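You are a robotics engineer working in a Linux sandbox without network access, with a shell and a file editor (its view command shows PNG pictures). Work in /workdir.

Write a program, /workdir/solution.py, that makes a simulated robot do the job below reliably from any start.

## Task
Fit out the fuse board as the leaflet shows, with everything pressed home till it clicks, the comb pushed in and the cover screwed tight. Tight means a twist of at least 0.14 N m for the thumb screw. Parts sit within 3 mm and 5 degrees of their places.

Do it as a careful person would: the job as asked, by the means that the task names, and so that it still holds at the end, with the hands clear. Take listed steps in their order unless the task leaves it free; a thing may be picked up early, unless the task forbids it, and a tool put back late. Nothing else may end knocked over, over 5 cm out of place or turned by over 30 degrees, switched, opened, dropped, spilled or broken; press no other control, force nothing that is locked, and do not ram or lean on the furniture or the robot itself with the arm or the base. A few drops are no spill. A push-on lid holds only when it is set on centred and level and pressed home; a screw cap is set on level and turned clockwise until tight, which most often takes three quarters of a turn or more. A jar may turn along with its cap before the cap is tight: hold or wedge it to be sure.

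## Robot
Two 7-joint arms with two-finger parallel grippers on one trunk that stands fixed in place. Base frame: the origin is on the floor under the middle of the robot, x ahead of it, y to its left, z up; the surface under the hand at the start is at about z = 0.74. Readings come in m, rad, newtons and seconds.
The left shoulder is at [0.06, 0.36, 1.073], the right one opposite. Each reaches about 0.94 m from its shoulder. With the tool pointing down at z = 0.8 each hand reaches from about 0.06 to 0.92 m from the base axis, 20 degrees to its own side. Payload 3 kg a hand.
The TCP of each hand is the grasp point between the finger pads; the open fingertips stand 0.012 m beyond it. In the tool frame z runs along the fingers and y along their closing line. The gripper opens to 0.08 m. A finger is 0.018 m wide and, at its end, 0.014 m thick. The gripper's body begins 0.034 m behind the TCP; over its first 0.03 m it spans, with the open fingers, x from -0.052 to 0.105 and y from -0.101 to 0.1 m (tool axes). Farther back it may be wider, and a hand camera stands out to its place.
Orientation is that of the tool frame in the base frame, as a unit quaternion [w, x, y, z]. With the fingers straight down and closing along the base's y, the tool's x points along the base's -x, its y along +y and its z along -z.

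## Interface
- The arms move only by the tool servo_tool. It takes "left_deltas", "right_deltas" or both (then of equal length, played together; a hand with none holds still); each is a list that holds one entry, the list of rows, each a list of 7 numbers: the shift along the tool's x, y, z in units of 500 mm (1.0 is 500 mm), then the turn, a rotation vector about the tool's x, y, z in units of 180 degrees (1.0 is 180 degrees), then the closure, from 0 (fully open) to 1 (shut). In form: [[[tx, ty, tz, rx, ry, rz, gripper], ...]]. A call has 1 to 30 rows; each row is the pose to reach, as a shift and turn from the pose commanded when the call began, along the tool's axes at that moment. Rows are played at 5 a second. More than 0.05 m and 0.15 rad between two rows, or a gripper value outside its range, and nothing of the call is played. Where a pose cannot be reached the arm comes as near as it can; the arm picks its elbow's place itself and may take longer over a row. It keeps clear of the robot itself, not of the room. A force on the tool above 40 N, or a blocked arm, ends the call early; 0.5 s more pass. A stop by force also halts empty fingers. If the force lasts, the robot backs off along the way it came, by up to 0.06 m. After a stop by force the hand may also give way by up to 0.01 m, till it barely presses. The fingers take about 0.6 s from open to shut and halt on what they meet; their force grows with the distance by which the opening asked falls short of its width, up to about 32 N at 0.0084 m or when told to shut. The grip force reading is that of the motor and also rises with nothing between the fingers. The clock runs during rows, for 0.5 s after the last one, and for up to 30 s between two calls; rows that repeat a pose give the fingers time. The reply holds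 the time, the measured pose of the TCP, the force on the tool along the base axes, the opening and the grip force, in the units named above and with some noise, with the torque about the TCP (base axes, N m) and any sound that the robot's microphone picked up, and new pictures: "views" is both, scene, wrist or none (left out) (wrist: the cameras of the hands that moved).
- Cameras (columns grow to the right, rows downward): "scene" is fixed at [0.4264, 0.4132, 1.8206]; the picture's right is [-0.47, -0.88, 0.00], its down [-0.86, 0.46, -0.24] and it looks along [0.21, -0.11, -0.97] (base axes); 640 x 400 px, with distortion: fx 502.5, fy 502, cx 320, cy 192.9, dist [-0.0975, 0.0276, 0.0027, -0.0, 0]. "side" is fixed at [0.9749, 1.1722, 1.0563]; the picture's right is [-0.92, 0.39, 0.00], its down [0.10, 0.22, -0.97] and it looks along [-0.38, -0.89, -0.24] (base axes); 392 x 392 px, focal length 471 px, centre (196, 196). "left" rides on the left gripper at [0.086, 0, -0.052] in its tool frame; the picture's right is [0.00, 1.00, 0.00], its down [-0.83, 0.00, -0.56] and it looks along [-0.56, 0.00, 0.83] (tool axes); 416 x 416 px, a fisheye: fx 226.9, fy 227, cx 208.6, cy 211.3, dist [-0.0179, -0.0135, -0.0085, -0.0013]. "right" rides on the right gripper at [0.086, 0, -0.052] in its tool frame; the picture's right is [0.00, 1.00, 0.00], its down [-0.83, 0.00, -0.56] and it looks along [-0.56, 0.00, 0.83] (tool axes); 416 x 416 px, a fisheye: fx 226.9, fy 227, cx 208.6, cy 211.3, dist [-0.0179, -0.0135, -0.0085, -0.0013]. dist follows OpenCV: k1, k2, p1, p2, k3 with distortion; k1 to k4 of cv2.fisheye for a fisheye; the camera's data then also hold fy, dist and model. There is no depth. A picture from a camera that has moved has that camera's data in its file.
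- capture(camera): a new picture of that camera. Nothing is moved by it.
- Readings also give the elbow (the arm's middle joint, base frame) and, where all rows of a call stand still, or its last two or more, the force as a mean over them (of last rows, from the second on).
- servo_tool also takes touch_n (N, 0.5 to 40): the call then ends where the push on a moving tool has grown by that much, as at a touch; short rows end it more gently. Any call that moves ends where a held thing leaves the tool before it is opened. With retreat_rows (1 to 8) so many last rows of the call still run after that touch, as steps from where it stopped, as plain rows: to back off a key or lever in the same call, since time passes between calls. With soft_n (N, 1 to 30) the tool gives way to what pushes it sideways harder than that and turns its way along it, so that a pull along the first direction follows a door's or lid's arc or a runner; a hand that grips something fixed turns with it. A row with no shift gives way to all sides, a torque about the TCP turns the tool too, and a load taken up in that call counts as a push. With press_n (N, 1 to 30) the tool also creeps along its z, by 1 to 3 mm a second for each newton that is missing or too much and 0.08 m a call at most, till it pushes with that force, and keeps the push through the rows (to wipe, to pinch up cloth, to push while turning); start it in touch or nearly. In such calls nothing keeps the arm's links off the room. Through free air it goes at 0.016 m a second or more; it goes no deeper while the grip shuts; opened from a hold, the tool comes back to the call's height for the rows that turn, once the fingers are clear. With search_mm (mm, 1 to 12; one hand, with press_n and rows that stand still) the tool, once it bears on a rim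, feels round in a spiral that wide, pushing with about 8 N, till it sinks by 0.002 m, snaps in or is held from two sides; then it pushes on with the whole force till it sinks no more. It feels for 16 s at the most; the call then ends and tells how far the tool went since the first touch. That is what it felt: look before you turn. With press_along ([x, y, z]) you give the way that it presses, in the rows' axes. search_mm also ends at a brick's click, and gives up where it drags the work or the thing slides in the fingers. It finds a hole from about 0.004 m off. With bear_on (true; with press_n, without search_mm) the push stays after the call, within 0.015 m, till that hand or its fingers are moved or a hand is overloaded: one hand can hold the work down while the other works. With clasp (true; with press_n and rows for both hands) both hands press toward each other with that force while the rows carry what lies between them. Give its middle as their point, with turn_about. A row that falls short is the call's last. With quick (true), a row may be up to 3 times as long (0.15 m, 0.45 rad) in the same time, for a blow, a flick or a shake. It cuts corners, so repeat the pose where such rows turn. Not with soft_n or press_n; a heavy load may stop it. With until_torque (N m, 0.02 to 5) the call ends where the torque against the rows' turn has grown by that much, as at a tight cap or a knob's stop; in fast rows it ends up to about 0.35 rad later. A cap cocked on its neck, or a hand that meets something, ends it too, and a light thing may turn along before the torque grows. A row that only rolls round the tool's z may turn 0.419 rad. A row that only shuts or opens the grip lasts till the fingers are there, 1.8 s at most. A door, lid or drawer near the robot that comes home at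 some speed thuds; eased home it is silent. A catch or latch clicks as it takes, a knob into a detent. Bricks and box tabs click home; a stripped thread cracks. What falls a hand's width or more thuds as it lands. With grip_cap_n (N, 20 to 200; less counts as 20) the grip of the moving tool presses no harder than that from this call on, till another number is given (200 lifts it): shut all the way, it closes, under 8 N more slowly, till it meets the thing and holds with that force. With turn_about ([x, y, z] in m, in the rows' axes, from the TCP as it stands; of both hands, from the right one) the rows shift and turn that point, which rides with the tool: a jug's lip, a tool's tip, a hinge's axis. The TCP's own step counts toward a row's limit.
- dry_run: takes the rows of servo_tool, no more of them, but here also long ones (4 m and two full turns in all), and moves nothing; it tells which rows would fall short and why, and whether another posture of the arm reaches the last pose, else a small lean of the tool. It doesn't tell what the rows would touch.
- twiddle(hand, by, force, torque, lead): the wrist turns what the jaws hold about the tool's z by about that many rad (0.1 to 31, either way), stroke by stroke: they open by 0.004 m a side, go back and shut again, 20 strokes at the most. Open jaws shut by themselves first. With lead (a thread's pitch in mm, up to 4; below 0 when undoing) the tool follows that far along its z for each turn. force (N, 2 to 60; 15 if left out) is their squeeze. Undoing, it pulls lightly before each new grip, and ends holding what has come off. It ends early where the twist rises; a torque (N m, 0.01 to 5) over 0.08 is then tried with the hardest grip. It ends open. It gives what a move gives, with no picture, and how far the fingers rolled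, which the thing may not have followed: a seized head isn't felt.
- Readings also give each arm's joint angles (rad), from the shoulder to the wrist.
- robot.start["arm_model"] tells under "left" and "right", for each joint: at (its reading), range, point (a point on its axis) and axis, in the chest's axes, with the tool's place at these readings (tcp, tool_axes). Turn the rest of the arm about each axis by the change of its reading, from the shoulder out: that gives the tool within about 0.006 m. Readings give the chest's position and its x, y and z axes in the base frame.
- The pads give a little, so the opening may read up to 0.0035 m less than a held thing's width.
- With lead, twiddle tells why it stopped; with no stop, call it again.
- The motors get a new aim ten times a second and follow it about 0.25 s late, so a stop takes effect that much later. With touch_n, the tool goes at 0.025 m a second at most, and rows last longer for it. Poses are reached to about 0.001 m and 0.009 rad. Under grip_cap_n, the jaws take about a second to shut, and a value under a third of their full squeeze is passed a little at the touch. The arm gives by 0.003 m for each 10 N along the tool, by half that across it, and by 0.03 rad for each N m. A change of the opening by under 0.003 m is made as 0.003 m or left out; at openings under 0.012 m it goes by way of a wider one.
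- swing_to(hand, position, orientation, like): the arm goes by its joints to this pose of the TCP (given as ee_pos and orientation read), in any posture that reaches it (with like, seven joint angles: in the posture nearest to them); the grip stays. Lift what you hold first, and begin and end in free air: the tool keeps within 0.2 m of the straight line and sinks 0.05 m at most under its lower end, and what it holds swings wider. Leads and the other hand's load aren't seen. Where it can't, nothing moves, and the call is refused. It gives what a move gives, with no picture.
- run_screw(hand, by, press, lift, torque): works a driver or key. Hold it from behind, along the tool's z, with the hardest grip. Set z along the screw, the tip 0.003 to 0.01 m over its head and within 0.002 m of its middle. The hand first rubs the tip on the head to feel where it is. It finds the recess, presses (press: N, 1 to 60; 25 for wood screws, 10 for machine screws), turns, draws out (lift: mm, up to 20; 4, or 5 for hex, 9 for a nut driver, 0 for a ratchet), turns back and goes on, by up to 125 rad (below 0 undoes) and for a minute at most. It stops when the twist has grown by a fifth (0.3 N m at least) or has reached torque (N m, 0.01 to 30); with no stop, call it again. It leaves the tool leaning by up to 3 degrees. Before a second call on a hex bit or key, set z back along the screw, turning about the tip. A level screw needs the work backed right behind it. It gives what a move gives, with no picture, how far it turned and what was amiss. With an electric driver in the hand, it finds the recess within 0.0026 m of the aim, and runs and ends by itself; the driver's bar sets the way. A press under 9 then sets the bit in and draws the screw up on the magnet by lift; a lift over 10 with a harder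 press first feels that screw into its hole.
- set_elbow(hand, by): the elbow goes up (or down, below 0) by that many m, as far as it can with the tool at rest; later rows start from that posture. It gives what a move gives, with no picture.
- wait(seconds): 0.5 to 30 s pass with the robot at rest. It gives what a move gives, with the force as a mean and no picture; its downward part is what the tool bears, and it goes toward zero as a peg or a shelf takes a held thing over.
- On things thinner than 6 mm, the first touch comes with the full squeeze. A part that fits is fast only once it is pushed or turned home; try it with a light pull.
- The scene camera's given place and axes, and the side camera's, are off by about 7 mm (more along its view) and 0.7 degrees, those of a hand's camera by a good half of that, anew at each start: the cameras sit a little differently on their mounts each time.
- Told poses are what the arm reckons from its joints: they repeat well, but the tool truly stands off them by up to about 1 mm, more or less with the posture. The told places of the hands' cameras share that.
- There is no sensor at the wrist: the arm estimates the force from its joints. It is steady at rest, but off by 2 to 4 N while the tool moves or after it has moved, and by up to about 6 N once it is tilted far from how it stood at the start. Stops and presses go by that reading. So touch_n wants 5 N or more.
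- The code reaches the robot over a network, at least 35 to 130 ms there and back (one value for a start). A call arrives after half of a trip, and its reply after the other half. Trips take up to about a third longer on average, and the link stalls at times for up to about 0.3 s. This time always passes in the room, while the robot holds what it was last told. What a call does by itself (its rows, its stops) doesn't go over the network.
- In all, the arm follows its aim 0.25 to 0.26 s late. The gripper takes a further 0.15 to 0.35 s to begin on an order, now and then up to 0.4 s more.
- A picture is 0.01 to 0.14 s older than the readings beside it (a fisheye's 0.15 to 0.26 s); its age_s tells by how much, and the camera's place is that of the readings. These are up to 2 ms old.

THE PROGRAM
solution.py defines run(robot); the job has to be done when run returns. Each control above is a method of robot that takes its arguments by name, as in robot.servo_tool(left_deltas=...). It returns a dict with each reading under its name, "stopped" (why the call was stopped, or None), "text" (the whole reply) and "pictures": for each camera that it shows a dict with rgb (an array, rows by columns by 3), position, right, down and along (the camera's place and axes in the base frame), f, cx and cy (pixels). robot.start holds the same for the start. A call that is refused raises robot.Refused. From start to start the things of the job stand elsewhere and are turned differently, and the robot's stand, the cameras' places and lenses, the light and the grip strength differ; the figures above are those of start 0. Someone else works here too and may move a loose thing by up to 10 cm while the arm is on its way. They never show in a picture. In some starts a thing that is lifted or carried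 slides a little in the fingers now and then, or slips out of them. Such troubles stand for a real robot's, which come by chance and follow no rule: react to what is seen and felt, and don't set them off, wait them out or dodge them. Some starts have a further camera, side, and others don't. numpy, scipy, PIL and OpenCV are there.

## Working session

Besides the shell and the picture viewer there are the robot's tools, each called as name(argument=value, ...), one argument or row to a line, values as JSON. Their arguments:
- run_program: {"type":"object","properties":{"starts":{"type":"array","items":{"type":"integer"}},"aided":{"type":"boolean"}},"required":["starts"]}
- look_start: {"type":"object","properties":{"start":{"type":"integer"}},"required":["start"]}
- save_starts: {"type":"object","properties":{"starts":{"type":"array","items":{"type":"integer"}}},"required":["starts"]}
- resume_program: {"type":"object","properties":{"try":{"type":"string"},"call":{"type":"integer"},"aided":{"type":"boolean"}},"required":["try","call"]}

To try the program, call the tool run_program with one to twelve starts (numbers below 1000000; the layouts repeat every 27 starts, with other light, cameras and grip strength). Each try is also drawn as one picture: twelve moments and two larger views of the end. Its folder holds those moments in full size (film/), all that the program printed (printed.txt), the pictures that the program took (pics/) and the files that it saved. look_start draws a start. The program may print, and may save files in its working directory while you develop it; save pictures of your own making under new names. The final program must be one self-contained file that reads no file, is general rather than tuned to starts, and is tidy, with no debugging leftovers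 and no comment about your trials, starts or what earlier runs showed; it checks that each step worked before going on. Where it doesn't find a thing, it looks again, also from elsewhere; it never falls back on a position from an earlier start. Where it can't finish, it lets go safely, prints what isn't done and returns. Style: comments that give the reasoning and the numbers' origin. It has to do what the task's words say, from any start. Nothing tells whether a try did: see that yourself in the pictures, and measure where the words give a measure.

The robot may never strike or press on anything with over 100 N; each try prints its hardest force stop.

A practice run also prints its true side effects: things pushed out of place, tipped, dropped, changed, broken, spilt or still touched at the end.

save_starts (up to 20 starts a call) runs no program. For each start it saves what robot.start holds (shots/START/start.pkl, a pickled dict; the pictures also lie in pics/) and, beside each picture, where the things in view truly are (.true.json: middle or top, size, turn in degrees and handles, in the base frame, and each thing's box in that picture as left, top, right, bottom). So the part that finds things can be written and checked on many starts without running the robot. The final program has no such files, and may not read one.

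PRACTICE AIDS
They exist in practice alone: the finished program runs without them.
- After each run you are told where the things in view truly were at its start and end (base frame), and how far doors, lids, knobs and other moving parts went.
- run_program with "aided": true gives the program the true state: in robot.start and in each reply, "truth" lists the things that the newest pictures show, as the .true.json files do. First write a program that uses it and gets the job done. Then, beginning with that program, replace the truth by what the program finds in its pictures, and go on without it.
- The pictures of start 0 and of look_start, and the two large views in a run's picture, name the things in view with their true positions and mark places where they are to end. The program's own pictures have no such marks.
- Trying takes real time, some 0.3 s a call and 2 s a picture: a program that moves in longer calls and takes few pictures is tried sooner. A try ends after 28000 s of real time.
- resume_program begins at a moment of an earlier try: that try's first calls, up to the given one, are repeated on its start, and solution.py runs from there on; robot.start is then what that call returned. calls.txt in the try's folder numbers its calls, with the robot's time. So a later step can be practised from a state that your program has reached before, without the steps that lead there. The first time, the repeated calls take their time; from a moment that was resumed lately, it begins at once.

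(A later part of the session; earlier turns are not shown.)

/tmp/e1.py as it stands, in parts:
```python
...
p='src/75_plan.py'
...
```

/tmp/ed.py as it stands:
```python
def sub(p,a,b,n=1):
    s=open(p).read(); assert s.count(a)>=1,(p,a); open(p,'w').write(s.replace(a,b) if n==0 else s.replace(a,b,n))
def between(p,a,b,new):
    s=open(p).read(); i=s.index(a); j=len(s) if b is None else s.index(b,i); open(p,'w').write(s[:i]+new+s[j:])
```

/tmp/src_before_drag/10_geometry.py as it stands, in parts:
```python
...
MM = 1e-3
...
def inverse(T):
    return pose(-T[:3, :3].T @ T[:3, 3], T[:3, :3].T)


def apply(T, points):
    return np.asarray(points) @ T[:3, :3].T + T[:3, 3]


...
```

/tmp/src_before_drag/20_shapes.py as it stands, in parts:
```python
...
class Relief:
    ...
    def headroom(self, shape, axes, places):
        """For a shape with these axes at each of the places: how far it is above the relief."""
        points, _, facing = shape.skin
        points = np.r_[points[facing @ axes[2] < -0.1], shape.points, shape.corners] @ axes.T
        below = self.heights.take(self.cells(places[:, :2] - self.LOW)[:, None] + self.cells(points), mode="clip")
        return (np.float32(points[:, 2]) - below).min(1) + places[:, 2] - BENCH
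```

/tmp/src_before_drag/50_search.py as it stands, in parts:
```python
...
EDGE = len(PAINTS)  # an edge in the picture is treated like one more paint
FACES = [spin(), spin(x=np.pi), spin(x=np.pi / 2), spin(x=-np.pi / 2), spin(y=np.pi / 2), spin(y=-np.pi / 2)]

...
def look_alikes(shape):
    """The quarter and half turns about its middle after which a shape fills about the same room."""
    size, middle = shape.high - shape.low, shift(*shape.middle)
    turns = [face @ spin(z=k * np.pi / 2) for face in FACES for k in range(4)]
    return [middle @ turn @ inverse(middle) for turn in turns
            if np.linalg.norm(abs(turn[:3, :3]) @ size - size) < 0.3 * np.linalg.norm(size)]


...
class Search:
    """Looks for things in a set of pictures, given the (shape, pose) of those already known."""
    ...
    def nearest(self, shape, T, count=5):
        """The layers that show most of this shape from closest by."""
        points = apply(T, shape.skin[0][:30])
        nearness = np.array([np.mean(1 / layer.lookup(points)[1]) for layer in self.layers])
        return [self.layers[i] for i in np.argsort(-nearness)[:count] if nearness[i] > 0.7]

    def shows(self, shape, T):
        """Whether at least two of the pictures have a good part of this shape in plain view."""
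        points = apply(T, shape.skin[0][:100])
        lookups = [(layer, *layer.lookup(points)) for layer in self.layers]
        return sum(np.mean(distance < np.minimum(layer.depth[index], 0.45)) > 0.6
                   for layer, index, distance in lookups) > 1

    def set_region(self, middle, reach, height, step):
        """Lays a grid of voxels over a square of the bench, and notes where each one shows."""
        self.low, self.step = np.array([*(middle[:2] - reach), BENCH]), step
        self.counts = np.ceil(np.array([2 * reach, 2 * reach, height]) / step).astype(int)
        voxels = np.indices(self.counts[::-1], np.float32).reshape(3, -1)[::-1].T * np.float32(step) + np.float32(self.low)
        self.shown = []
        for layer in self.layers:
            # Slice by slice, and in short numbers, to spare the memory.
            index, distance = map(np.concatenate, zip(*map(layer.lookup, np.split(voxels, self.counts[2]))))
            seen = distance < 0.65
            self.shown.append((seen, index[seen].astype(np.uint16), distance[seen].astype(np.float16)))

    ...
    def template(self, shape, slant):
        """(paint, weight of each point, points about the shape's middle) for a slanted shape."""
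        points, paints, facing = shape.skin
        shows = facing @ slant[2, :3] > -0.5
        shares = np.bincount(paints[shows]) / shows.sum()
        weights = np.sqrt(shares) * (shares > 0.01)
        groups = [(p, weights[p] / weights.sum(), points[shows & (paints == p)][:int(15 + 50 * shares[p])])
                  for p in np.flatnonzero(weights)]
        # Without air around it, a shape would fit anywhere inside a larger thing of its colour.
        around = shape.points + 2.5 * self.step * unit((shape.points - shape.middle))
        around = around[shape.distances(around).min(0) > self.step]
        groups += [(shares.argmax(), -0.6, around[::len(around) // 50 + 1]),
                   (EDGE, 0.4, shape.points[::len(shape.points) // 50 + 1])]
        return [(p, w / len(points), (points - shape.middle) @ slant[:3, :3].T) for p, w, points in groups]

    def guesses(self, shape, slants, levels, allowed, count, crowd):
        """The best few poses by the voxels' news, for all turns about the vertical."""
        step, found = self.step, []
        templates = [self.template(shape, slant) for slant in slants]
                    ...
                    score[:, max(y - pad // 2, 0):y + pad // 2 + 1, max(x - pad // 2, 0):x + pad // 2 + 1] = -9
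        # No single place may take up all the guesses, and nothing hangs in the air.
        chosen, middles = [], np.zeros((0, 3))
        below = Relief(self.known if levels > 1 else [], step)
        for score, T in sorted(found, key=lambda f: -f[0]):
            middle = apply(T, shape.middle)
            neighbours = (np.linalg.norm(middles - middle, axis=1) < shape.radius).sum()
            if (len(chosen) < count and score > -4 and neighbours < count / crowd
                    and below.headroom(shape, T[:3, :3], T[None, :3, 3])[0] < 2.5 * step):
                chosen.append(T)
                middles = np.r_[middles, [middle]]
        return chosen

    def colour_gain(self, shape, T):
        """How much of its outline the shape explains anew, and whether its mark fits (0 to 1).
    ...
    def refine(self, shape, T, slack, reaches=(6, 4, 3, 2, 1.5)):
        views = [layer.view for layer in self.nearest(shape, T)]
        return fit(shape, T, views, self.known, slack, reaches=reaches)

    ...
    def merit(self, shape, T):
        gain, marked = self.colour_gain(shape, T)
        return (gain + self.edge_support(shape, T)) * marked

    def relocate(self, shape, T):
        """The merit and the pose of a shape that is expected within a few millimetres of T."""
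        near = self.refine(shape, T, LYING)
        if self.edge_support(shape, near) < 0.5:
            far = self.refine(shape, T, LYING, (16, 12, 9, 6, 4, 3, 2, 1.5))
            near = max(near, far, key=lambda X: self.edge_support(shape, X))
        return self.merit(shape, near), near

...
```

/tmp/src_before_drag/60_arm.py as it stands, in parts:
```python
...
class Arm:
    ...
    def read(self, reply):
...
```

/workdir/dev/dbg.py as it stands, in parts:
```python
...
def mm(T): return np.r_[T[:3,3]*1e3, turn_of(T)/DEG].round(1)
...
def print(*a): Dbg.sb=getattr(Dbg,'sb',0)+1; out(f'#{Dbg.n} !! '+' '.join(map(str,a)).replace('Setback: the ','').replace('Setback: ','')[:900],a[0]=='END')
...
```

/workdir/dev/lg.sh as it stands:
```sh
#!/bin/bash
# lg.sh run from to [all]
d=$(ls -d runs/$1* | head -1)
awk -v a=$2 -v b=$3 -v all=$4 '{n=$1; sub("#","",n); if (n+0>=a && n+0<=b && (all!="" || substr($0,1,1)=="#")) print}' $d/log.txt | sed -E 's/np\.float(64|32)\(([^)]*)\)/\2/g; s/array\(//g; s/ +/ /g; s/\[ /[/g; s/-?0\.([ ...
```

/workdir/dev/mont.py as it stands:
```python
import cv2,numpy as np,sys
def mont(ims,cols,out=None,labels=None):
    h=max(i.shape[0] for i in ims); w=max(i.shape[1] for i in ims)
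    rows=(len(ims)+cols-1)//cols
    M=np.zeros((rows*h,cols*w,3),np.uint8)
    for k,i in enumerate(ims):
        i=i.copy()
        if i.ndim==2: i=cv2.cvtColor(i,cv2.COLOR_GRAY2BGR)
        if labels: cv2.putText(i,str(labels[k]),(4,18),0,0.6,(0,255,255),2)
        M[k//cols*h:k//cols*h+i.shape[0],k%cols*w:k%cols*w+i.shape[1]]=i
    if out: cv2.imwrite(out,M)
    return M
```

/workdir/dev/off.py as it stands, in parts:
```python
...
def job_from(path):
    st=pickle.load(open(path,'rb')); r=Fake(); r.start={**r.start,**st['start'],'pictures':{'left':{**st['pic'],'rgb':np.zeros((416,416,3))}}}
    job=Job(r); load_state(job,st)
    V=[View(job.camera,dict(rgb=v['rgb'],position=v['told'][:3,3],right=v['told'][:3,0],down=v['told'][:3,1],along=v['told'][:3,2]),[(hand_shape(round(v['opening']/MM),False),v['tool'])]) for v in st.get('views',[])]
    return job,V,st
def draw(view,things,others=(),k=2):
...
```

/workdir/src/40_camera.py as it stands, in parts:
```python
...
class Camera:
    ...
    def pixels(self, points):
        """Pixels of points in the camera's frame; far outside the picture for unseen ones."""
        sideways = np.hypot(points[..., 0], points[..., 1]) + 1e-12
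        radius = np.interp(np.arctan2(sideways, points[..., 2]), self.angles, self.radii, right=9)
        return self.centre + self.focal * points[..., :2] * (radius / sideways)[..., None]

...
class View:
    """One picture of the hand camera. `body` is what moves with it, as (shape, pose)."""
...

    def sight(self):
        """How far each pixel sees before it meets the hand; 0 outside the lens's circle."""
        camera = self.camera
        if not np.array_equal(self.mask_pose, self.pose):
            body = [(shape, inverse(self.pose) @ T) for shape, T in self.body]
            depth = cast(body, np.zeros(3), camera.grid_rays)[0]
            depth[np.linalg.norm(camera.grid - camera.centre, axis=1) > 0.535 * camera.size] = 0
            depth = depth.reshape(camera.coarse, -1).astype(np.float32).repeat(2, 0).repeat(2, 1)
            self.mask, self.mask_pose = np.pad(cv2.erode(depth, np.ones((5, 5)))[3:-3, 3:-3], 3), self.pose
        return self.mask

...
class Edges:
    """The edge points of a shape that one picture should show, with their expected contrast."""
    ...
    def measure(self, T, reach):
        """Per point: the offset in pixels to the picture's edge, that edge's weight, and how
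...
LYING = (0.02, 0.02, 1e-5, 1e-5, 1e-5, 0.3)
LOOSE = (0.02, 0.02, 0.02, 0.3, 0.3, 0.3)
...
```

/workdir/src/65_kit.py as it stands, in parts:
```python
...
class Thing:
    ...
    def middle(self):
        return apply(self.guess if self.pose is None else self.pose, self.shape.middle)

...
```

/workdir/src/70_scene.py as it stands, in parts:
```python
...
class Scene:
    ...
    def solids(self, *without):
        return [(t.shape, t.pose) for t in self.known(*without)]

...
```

View /tmp/v.png

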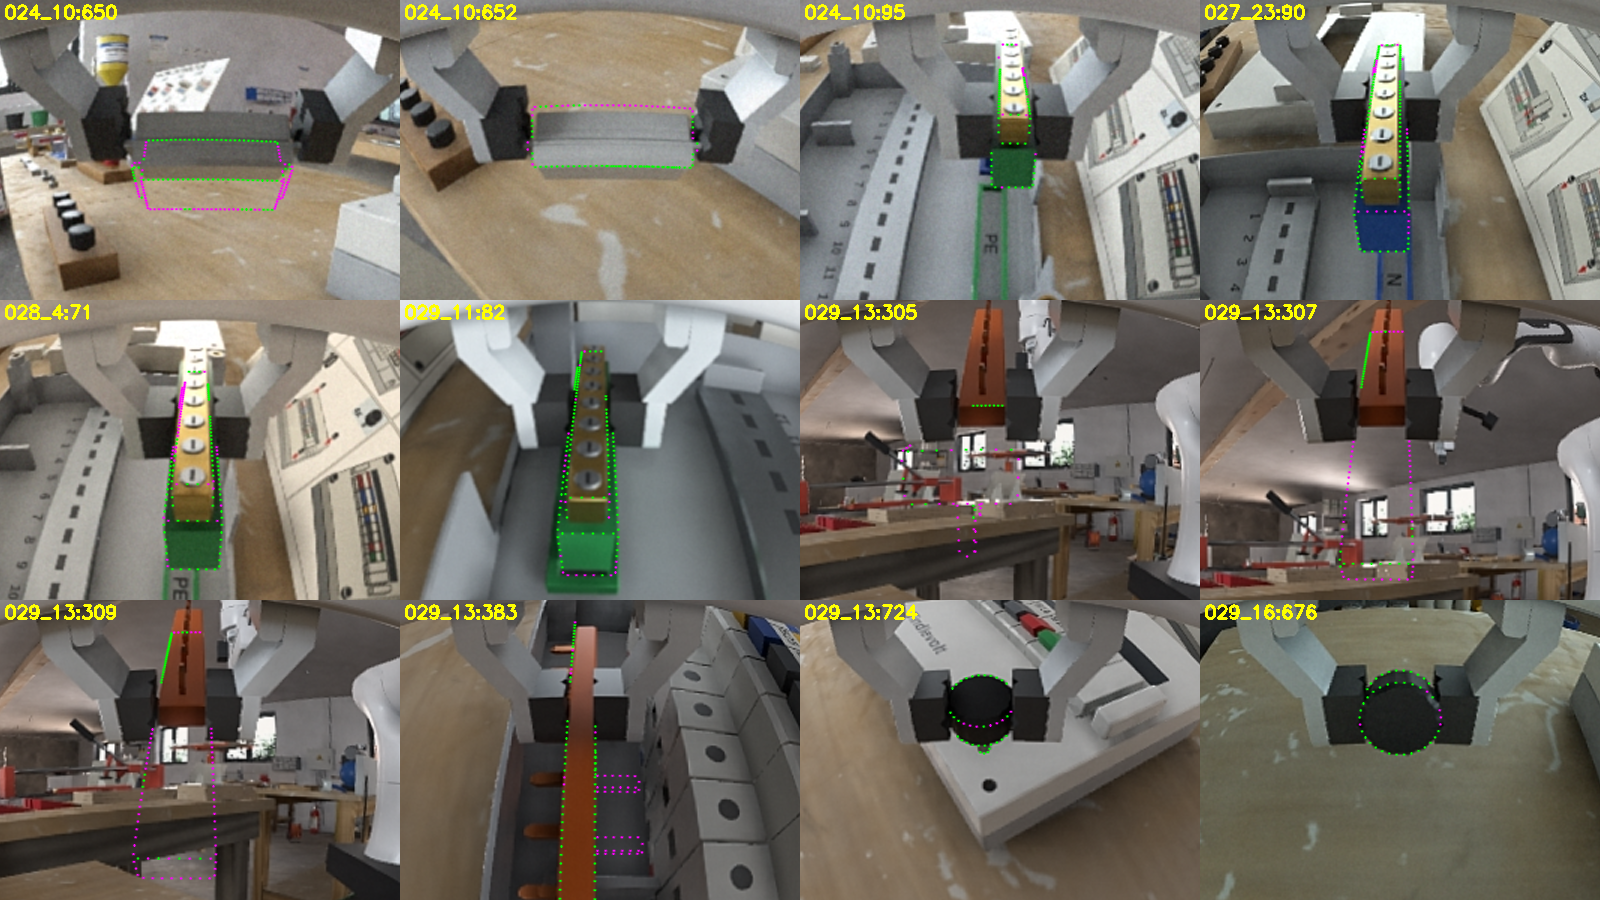

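```bash
cd /workdir; cat > /tmp/p1.py <<'E'
exec(open('/workdir/dev/off.py').read())
def ev(search,shape,T):
    s=n=0
    for layer in search.nearest(shape,T):
        e=Edges(layer.view,shape,T,search.known)
        if len(e.points):
            o,w,_=e.measure(T,2); s+=(w*np.exp(-o**2)).sum(); n+=len(w)
    return s,n
ims=[]
for f,c in (('029_start11/review_0397.pkl',(20,-45)),('029_start17/review_0484.pkl',(-24,-55))):
    job,V,st=job_from('runs/'+f); part=job.parts[14]; shape=part.shape
    job.box.pose=Search(V,job.solids(job.box)).relocate(job.box.shape,job.box.pose)[1]
    search=Search(V,job.solids()); found=[]; t0=time.time()
    search.set_region(apply(job.box.pose,np.array([*c,0])*MM),0.05,0.15,4*MM)
    for T in search.guesses(shape,FACES,20,lambda p:p[...,0]>0,60,1):
        T=search.refine(shape,T,LOOSE); s,n=ev(search,shape,T); found.append((s-.3*n,s/(n+5),n,search.colour_gain(shape,T)[0],T))
    found.sort(key=lambda f:-f[0]); print(f,len(V),round(time.time()-t0))
    T=found[0][-1]
    for x in found[:3]: print(np.round(x[:4],2).tolist(),mm(inverse(job.box.pose)@x[-1]))
    for turn in look_alikes(shape):
        X=search.refine(shape,T@turn,LOOSE); s,n=ev(search,shape,X); print('  alike',round(s-.3*n),round(s/(n+5),2),n,(X[2,:3]).round(1),round(search.merit(shape,X),2))
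    for v in V:
        im=draw(v,[(shape,T)],job.solids(),3); c_=1248-(v.camera.pixels(apply(inverse(v.pose)@T,shape.middle[None]))[0]*3).astype(int).clip(150,1098)
        ims.append(im[c_[1]-150:c_[1]+150,c_[0]-150:c_[0]+150])
mont(ims,4,'/tmp/v.png')
E
export OMP_NUM_THREADS=1 OPENBLAS_NUM_THREADS=1; python /tmp/p1.py
```

```text
029_start11/review_0397.pkl 3 3
[110.71, 0.55, 429.0, 0.29] [  14.6  -46.    65.5   -2.1   -2.3 -107.8]
[84.52, 0.47, 495.0, 0.29] [ 10.2 -52.8  74.5 -54.9  79.6  58.2]
[84.52, 0.47, 495.0, 0.29] [ 10.2 -52.8  74.5 -84.  -58.  -79.1]
  alike 153 0.61 476 [ 0. -0.  1.] 0.91
  alike 153 0.61 476 [-0.  0.  1.] 0.91
  alike 122 0.54 496 [ 0.  0. -1.] 0.83
  alike 122 0.54 496 [-0. -0. -1.] 0.83
  alike 117 0.53 497 [-1. -0.  0.] 0.82
  alike 117 0.53 497 [1. 0. 0.] 0.82
  alike 115 0.53 499 [ 1. -0. -0.] 0.82
  alike 115 0.53 499 [-1.  0. -0.] 0.82
029_start17/review_0484.pkl 3 3
[16.84, 0.35, 332.0, 0.26] [-32.6 -37.2  92.  -75.8 -68.5  51.8]
[7.64, 0.32, 268.0, 0.28] [-29.2 -32.3  85.2  71.8 -63.2 -68.6]
[4.4, 0.31, 255.0, 0.29] [  2.3 -42.5  85.4  66.1 -79.8 -73.8]
  alike -2 0.29 303 [ 0.1 -1.  -0.2] 0.54
  alike -2 0.29 303 [-0.1  1.  -0.2] 0.54
  alike 1 0.3 288 [0.1 1.  0.2] 0.55
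  alike 1 0.3 288 [-0.1 -1.   0.2] 0.55
  alike -2 0.29 298 [ 0.2 -1.   0.1] 0.54
  alike -2 0.29 298 [-0.2  1.   0.1] 0.54
  alike -1 0.29 293 [-0.2 -1.  -0.1] 0.54
  alike -1 0.29 293 [ 0.2  1.  -0.1] 0.54
```

View /tmp/v.png

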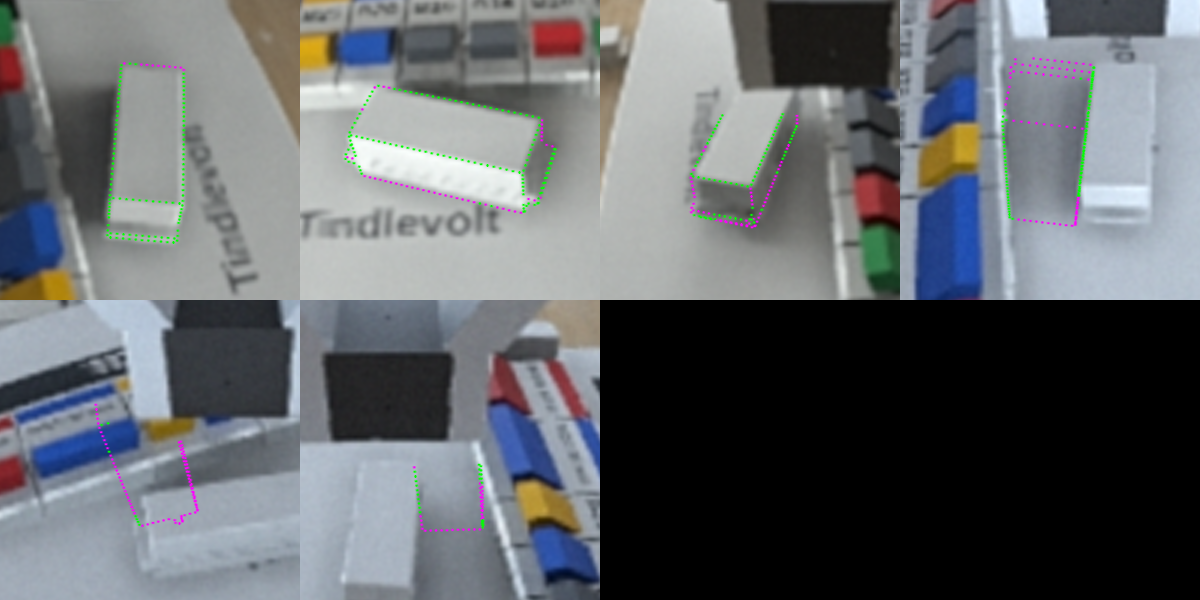

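```bash
cd /workdir; cp -r src /tmp/src_before_hold; cat /tmp/ed.py; sed -n 140,215p src/20_shapes.py; cat > /tmp/p2.py <<'E'
exec(open('/workdir/dev/off.py').read())
def ev(search,shape,T):
    s=n=0
    for layer in search.nearest(shape,T):
        e=Edges(layer.view,shape,T,search.known)
        if len(e.points):
            o,w,_=e.measure(T,2); s+=(w*np.exp(-o**2)).sum(); n+=len(w)
    return s,n
def edginess(self):
    level = cv2.GaussianBlur(np.log(self.rgb + 10), (0, 0), 0.8)
    slope = np.hypot(cv2.Sobel(level, -1, 1, 0), cv2.Sobel(level, -1, 0, 1)).mean(2) / 8
    return cv2.dilate(np.clip((slope - LO) / RANGE, 0, 1), np.ones((3, 3)))[::2, ::2].ravel()
View.edginess=edginess
LO,RANGE=0.01,0.015
ims=[]
for f in ('029_start11/review_0397.pkl','029_start17/review_0484.pkl'):
    job,V,st=job_from('runs/'+f)
    search=Search(V,job.solids())
    for L in search.layers: ims.append(cv2.resize((L.edges.reshape(208,208)*255).astype(np.uint8),None,fx=2,fy=2)[::-1,::-1])
mont(ims,3,'/tmp/v.png')
E
python /tmp/p2.py
```

```text
def sub(p,a,b,n=1):
    s=open(p).read(); assert s.count(a)>=1,(p,a); open(p,'w').write(s.replace(a,b) if n==0 else s.replace(a,b,n))
def between(p,a,b,new):
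    s=open(p).read(); i=s.index(a); j=len(s) if b is None else s.index(b,i); open(p,'w').write(s[:i]+new+s[j:])
        inside = self.distances(points)[::-1] <= 0
        return np.where(inside.any(0), self.paints[::-1][inside.argmax(0)], NOTHING)

    def cast(self, origin, rays):
        """Depth and paint of the first solid that each ray meets (in the shape's frame)."""
        rays = np.ascontiguousarray(rays.T, np.float32)
        nearness, paints = np.zeros(rays.shape[1], np.float32), np.full(rays.shape[1], NOTHING)
        for normals, offsets, _, _, paint in self.solids:
            # In terms of 1 / depth, a ray is inside a solid from the last face that looks at
            # the origin to the first one that does not.
            room = offsets - normals @ origin + 1e-9
            slopes = np.float32(normals / room[:, None]) @ rays
            enter, leave = slopes[room < 0].min(0, initial=1e4), slopes[room > 0].max(0, initial=0)
            wins = np.flatnonzero(enter > np.maximum(leave, nearness))
            nearness[wins], paints[wins] = enter[wins], paint
        return np.where(nearness > 0, 1 / (nearness + 1e-9), np.inf), paints


def cast(things, origin, rays):
    """Depth, paint and index of the nearest of several (shape, pose) along each ray."""
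    depth = np.full(len(rays), np.inf)
    paint = np.full(len(rays), NOTHING)
    owner = np.full(len(rays), -1)
    for i, (shape, T) in enumerate(things):
        to_middle = apply(T, shape.middle) - origin
        tangent = to_middle @ to_middle - shape.radius ** 2
        near = np.flatnonzero(rays @ to_middle > (np.sqrt(tangent) if tangent > 0 else -np.inf))
        if len(near):
            d, p = shape.cast(apply(inverse(T), origin), rays[near] @ T[:3, :3])
            wins = d < depth[near]
            near = near[wins]
            depth[near], paint[near], owner[near] = d[wins], p[wins], i
    return depth, paint, owner


class Relief:
    """The heights of several (shape, pose) over the bench, each grown sideways by a gap.

    The hand comes down and goes up along the vertical, so this map tells where it has room.
    """

    STEP = 0.5 * MM
    LOW, SIZE = np.array([-0.2, -0.7]), 4000  # two metres square, well past the arm's reach

    def __init__(self, things, gap):
        self.heights = np.zeros((self.SIZE, self.SIZE), np.float32)
        slabs = [slab for shape, T in things for solid in shape.solids for slab in self.slabs(solid, T)]
        for top, points in sorted(slabs, key=lambda slab: slab[0]):
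            outline = cv2.convexHull(np.rint((points[:, :2] - self.LOW) / self.STEP).astype(np.int32))
            cv2.fillConvexPoly(self.heights, outline, top - BENCH)
            cv2.polylines(self.heights, [outline], True, top - BENCH, round(2 * gap / self.STEP))

    @staticmethod
    def slabs(solid, T):
        """(height, corners) of a solid: in one piece if its top is level, else in steps of 2 mm."""
        a, b = apply(T, solid[2]), apply(T, solid[3])
        if (solid[0] @ T[2, :3]).max() > 0.999:
            yield a[:, 2].max(), a
            return
        for level in np.arange(a[:, 2].min(), a[:, 2].max(), 2 * MM):
            share = np.clip((level - a[:, 2:]) / (b[:, 2:] - a[:, 2:] + 1e-12), 0, 1)
            points = np.r_[a, a + share * (b - a)]
            yield min(level + 2 * MM, a[:, 2].max()), points[points[:, 2] > level - 1e-6]

    def cells(self, offsets):
        return np.rint(offsets[:, :2] / self.STEP).astype(np.int32) @ (1, self.SIZE)

    def at(self, places):
        return self.heights.take(self.cells(places[:, :2] - self.LOW), mode="clip")

    def headroom(self, shape, axes, places):
        """For a shape with these axes at each of the places: how far it is above the relief."""
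        points, _, facing = shape.skin
        points = np.r_[points[facing @ axes[2] < -0.1], shape.points, shape.corners] @ axes.T
        below = self.heights.take(self.cells(places[:, :2] - self.LOW)[:, None] + self.cells(points), mode="clip")
        return (np.float32(points[:, 2]) - below).min(1) + places[:, 2] - BENCH
```

View /tmp/v.png

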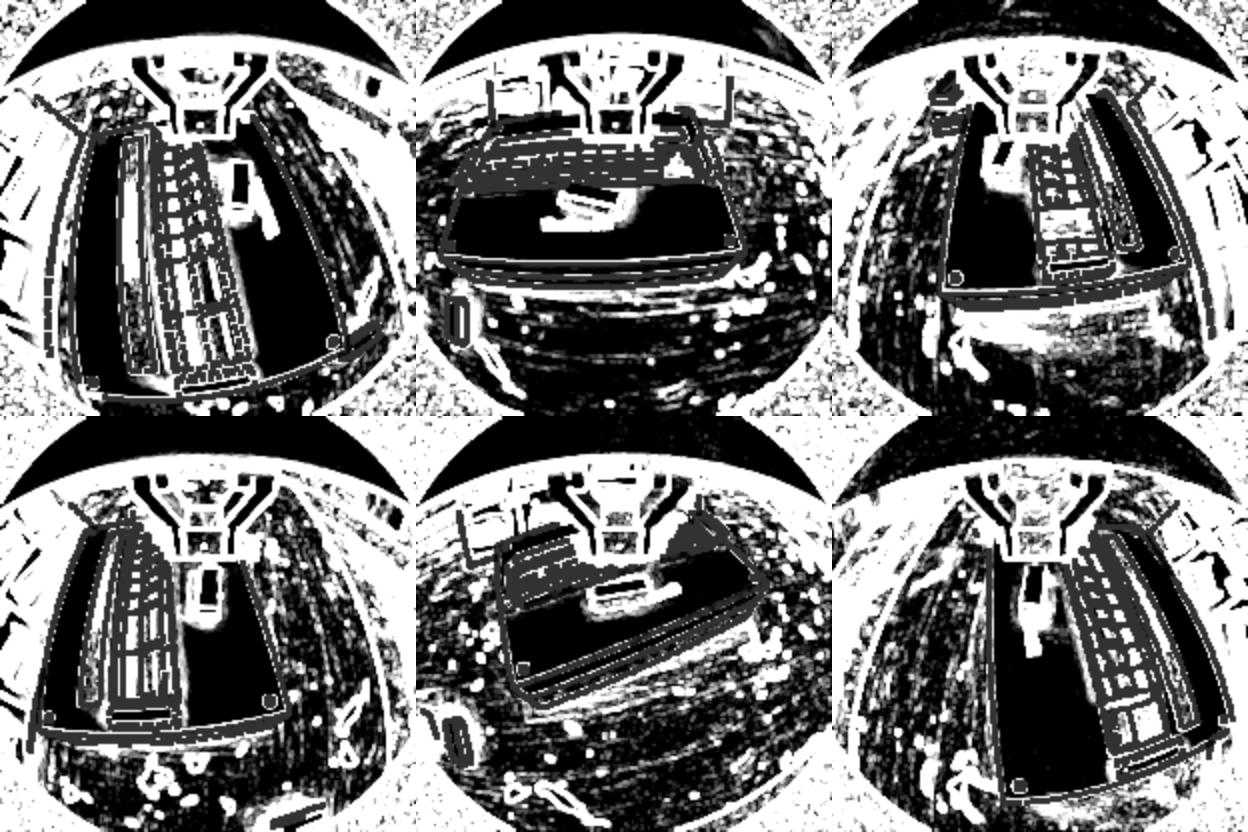

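```bash
cd /workdir; cat > /tmp/e1.py <<'E'
exec(open('/tmp/ed.py').read())
p='/workdir/src/40_camera.py'
between(p,'    def edginess(self):','    def sight(self):','''    def edginess(self):
        """For each coarse pixel: 1 on a clear edge, 0 on an even surface. Bright places have less
        grain, so there a faint edge counts too: it is all that shows of white on white."""
        level = cv2.GaussianBlur(np.log(self.rgb * self.camera.gain + 10), (0, 0), 0.8)
        slope = np.hypot(cv2.Sobel(level, -1, 1, 0), cv2.Sobel(level, -1, 0, 1)).mean(2) / 8
        slope *= np.interp(level.min(2), np.log([100, 140]), (1, 2.2))
        return cv2.dilate(np.clip((slope - 0.015) / 0.04, 0, 1), np.ones((3, 3)))[::2, ::2].ravel()

''')
p='/workdir/src/50_search.py'
sub(p,'''                   (EDGE, 0.4, shape.points[::len(shape.points) // 50 + 1])]
''','''                   (EDGE, 0.4, shape.points[::len(shape.points) // 50 + 1])]
        # Likewise it would fit on any busy print, if its faces did not have to be even.
        top = points[facing @ slant[2, :3] > 0.5][:200]
        even = top[np.linalg.norm(top[:, None] - shape.points, axis=2).min(1) > 1.6 * self.step][:20]
        groups += [(EDGE, -EVEN, even)] if len(even) else []
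''')
sub(p,'FACES = [','EVEN = 0.25\nFACES = [')
E
python /tmp/e1.py; cat > /tmp/p2.py <<'E'
exec(open('/workdir/dev/off.py').read())
def ev(search,shape,T):
    s=n=0
    for layer in search.nearest(shape,T):
        e=Edges(layer.view,shape,T,search.known)
        if len(e.points):
            o,w,_=e.measure(T,2); s+=(w*np.exp(-o**2)).sum(); n+=len(w)
    return s,n
for f,c in (('029_start11/review_0397.pkl',(14.6,-46,73)),('029_start17/review_0484.pkl',(-20,-55,73))):
    job,V,st=job_from('runs/'+f); part=job.parts[14]; shape=part.shape
    job.box.pose=Search(V,job.solids(job.box)).relocate(job.box.shape,job.box.pose)[1]
    search=Search(V,job.solids()); found=[]; t0=time.time()
    search.set_region(st['point'],0.22,0.15,4*MM)
    for EVEN in (0,0.25,0.4):
        G=search.guesses(shape,FACES,20,job.on_bench,120,2)
        P=np.array([apply(inverse(job.box.pose)@T,shape.middle)*1e3 for T in G]); d=np.linalg.norm(P-c,axis=1)
        print(f,EVEN,'near',np.flatnonzero(d<12)[:8],P[d.argmin()],'first',P[:3].round().tolist(),round(time.time()-t0))
E
python /tmp/p2.py
```

```text
029_start11/review_0397.pkl 0 near [] [-9.7 35.2 72.4] first [[133.0, -84.0, 24.0], [-13.0, 163.0, 40.0], [141.0, -81.0, 8.0]] 2
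029_start11/review_0397.pkl 0.25 near [ 84  88  97 108 110 118] [ 15.4 -45.   72.4] first [[-64.0, 170.0, 38.0], [-64.0, 170.0, 34.0], [-13.0, 168.0, 38.0]] 3
029_start11/review_0397.pkl 0.4 near [ 78  84  90  95  99 104 113 116] [ 15.4 -45.   72.4] first [[-64.0, 170.0, 38.0], [-64.0, 170.0, 34.0], [-13.0, 168.0, 38.0]] 5
029_start17/review_0484.pkl 0 near [] [-150.5   -3.6    8.6] first [[-162.0, -2.0, 9.0], [-156.0, -3.0, 9.0], [-162.0, -2.0, 9.0]] 2
029_start17/review_0484.pkl 0.25 near [] [-100.3  -90.4   28.6] first [[-163.0, 7.0, 26.0], [-157.0, 6.0, 26.0], [-163.0, 7.0, 26.0]] 3
029_start17/review_0484.pkl 0.4 near [] [-100.3  -90.4   28.6] first [[-163.0, 7.0, 26.0], [-157.0, 6.0, 26.0], [-163.0, 7.0, 26.0]] 5
```

```bash
cd /workdir; cat > /tmp/p2.py <<'E'
exec(open('/workdir/dev/off.py').read())
def ev(search,shape,T):
    s=n=0
    for layer in search.nearest(shape,T):
        e=Edges(layer.view,shape,T,search.known)
        if len(e.points):
            o,w,_=e.measure(T,2); s+=(w*np.exp(-o**2)).sum(); n+=len(w)
    return s,n
B0=BENCH
for f,c in (('029_start11/review_0397.pkl',(14.6,-46,73)),('029_start11/review_0427.pkl',(14.6,-46,73)),('029_start17/review_0484.pkl',(-20,-55,73))):
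    job,V,st=job_from('runs/'+f); part=job.parts[14]; shape=part.shape
    job.box.pose=Search(V,job.solids(job.box)).relocate(job.box.shape,job.box.pose)[1]
    search=Search(V,job.solids(part)); found=[]
    def on_cover(p):
        l=abs(apply(inverse(job.box.pose),p)); return (l[...,0]<0.13)&(l[...,1]<0.095)&(l[...,1]>0.028)
    for step in (4,2.5):
      BENCH=B0+64.5*MM; search.set_region(job.box.middle(),0.16,0.06,step*MM); BENCH=B0
      for EVEN in (0,0.3):
        t0=time.time(); G=search.guesses(shape,FACES,1,on_cover,40,4)
        P=np.array([apply(inverse(job.box.pose)@T,shape.middle)*1e3 for T in G]); d=np.linalg.norm(P-c,axis=1)
        R=[]
        for T in G:
            T=search.refine(shape,T,LYING); s,n=ev(search,shape,T); R.append((round(s-.3*n),round(search.merit(shape,T),2),(apply(inverse(job.box.pose)@T,shape.middle)*1e3)[:2].round().tolist()))
        b=max(R); o=max([r for r in R if np.linalg.norm(np.subtract(r[2],b[2]))>15]+[(-99,)])
        print(f[4:],step,EVEN,'near',np.flatnonzero(d<12)[:4],'best',b,'other',o,round(time.time()-t0))
E
python /tmp/p2.py | sed 's/np.float64//g'
```

```text
Traceback (most recent call last):
  File "/tmp/p2.py", line 20, in <module>
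    P=np.array([apply(inverse(job.box.pose)@T,shape.middle)*1e3 for T in G]); d=np.linalg.norm(P-c,axis=1)
                                                                                               ~^~
ValueError: operands could not be broadcast together with shapes (0,) (3,) 
```

```bash
cd /workdir; python - <<'E'
exec(open('/tmp/ed.py').read())
p='/workdir/src/50_search.py'
sub(p,'''    def set_region(self, middle, reach, height, step):
        """Lays a grid of voxels over a square of the bench, and notes where each one shows."""
        self.low, self.step = np.array([*(middle[:2] - reach), BENCH]), step''','''    def set_region(self, middle, reach, height, step, floor=BENCH):
        """Lays a grid of voxels over a level square, and notes where each one shows."""
        self.low, self.step = np.array([*(middle[:2] - reach), floor]), step''')
sub(p,"and below.headroom(shape, T[:3, :3], T[None, :3, 3])[0] < 2.5 * step):","and (levels == 1 or below.headroom(shape, T[:3, :3], T[None, :3, 3])[0] < 2.5 * step)):")
sub('/tmp/p2.py',"BENCH=B0+64.5*MM; search.set_region(job.box.middle(),0.16,0.06,step*MM); BENCH=B0","search.set_region(job.box.middle(),0.16,0.06,step*MM,B0+64.5*MM)")
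E
python /tmp/p2.py | sed 's/np.float64//g'
```

```text
start11/review_0397.pkl 4 0 near [24 30 33 36] best (118, (0.84), [14.0, -45.0]) other (-8, (0.6), [2.0, 48.0]) 2
start11/review_0397.pkl 4 0.3 near [19 21 27 28] best (118, (0.84), [14.0, -45.0]) other (-17, (0.5), [11.0, 62.0]) 2
start11/review_0397.pkl 2.5 0 near [19 24 26 27] best (121, (0.84), [14.0, -45.0]) other (-2, (0.52), [-13.0, 35.0]) 3
start11/review_0397.pkl 2.5 0.3 near [ 8 13 15 18] best (121, (0.84), [14.0, -45.0]) other (-21, (0.52), [27.0, 62.0]) 2
start11/review_0427.pkl 4 0 near [] best (94, (0.98), [16.0, 40.0]) other (26, (0.83), [-0.0, 44.0]) 2
start11/review_0427.pkl 4 0.3 near [] best (94, (0.98), [16.0, 40.0]) other (-16, (0.52), [-13.0, -43.0]) 2
start11/review_0427.pkl 2.5 0 near [] best (92, (0.97), [16.0, 40.0]) other (6, (0.79), [-9.0, 47.0]) 2
start11/review_0427.pkl 2.5 0.3 near [] best (95, (0.98), [16.0, 40.0]) other (-16, (0.52), [-13.0, -43.0]) 2
start17/review_0484.pkl 4 0 near [] best (33, (0.73), [-13.0, 47.0]) other (30, (0.65), [93.0, 97.0]) 2
start17/review_0484.pkl 4 0.3 near [] best (30, (0.65), [93.0, 97.0]) other (8, (0.57), [43.0, 94.0]) 2
start17/review_0484.pkl 2.5 0 near [ 8 11 12 14] best (124, (0.87), [-26.0, -55.0]) other (26, (0.63), [104.0, 96.0]) 2
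start17/review_0484.pkl 2.5 0.3 near [0 1 2 3] best (124, (0.87), [-26.0, -55.0]) other (42, (0.77), [15.0, 47.0]) 3
```

```bash
cd /workdir; W=125 dev/lg.sh 029_start13 285 402 | grep -v -E "measure box|review|lent m" | sed -E 's/found=\[(\([^)]*\)).*/\1/' | cut -c1-105 | head -40
```

```text
#286 DROP comb carry box=[64. -106. 96.]
#287 !! dropped
#295 seek comb (1.63, [471.0, 345.5, 739.0, -49.7, 92.7, -93.1])
#295 plan comb hold=(9.6, [0 , -16.8, 8. , 0.3, 127.2, 127.2]), 30, 0, None)
#298 measure comb m1.76 e0.84 [0.5 0 -0.1 0 -0.1 0 ]
#300 measure comb m0.85 e0.54 [0 0 -0.2 0 0.4 0 ]
#302 gripped left opening=14.9 width=16.0 force=[0.4 -1.5 0.9]
#303 loan hold=(5.8, [54. , -1.2, 8. , -69.3, -69.3, 69.3]), 30)
#305 hold comb m0.58 e0.42 drift=132.46 [-11.7 0.1 -38. -0.1 -90.8 0 ]
#305 !! comb has slid in the fingers
#305 loan hold=(6.1, [-54. , -1.2, 8. , -22.9, 114.9, -114.9]), 30)
#307 hold comb m0.77 e0.58 drift=21.53 [-34.3 -0.2 -9.3 0 89.3 0.2]
#307 !! comb has slid in the fingers
#307 loan hold=(5.8, [54. , -1.2, 8. , -69.3, -69.3, 69.3]), 30)
#309 hold comb m0.92 e0.64 drift=3.24 [4.6 -0.1 -4. 0.1 3.3 -0.1]
#309 !! comb has slid in the fingers
#312 hold comb m0.41 e0.4 drift=0.62 [6.6 -0.1 -4.7 0 1. -0.2]
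#313 set down comb at=[458.9 33.4 745.9 -85.2 -35.3 35.4]
#315 plan comb hold=(9.0, [0 , -13.7, 8. , 0 , -127.3, -127.3]), 30, 0, None)
#317 measure comb m1.08 e0.46 [-0.2 0 -1.4 0 -1.3 0 ]
#319 measure comb m0.86 e0.37 [-0.2 0 -0.4 0 0 0 ]
#321 gripped left opening=1.1 width=16.0 force=[0.4 -1.6 1.2]
#322 !! comb did not come between the fingers
#330 seek comb (1.16, [461.4, 32.8, 753.1, -134.8, -58.2, 18.4])
#330 plan comb hold=(17.3, [0 , -18.8, 8. , 0.3, -127.1, -127.1]), 30, 20, None)
#333 measure comb m1.23 e0.41 [-0.7 0.3 0.5 0 0.2 -0.1]
#335 measure comb m1.12 e0.37 [0.1 0.2 0.3 0 0.1 -0.1]
#337 gripped left opening=1.2 width=16.0 force=[-2. 0.4 8.5]
#338 !! comb did not come between the fingers
#345 seek comb (1.4, [452.0, 40.9, 737.0, -31.1, 74.4, -117.0])
#345 plan comb hold=(10.8, [0 , -16.8, 8. , -89.8, -7.8, 7.8]), 30, 10, None)
#348 measure comb m1.58 e0.71 [0.1 0.1 -0.7 0 0.1 0 ]
#350 measure comb m1.42 e0.65 [-0.1 0 0.1 0 -0.2 0 ]
#352 gripped left opening=15.0 width=16.0 force=[-0.1 -0.8 0.8]
#353 loan hold=(6.0, [54. , -3.7, 8. , -41.8, -100.8, 100.8]), 30)
#357 hold comb m1.64 e0.74 drift=2.07 [-1.2 0.5 2.4 0 -0.7 0.3]
#361 gripped right opening=16.1 width=16.0 force=[-1.7 -1.9 0.1]
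#363 take back hold=(4.0, [0 , -6.2, -8.5, 15.7, 0 , -179.3]), 22)
#374 gripped left opening=7.7 width=7.7 force=[0.5 -1.4 0.1]
#381 hold comb m0.69 e0.39 drift=1.46 [1.2 0.4 -2.3 -0.2 2. -0.3]
```

```bash
cd /workdir/runs/029_start13; python -c "
import cv2,numpy as np,glob
fs=[glob.glob(f'fit_{n:04d}_*')[0] for n in (298,300,305,312)]
ims=[cv2.resize(cv2.imread(f),(400,400),interpolation=cv2.INTER_AREA) for f in fs]
cv2.imwrite('/tmp/v.png',np.hstack(ims))"; cd /workdir; W=120 dev/lg.sh 029_start13 299 304 all | grep -v "^#"
```

```text
 299 servo l t531 touch_n=8 p[477.1 340.7 781.3] f[0.8 -0.5 1. ] o30.0 
 301 servo l t533 touch_n=8 p[477.2 341.1 755.8] f[0.2 -1.4 0.9] o30.0 
 302 servo l t534 p[477.2 341.1 755.9] f[0.2 -1.5 1.1] o14.9 
 303 servo l t536 p[530.7 287.3 861.3] f[0.2 -1. -0.4] o14.9 
 304 servo l t541 p[453.1 75.1 921.6] f[-0.2 -0.7 -1.4] o14.9 
```

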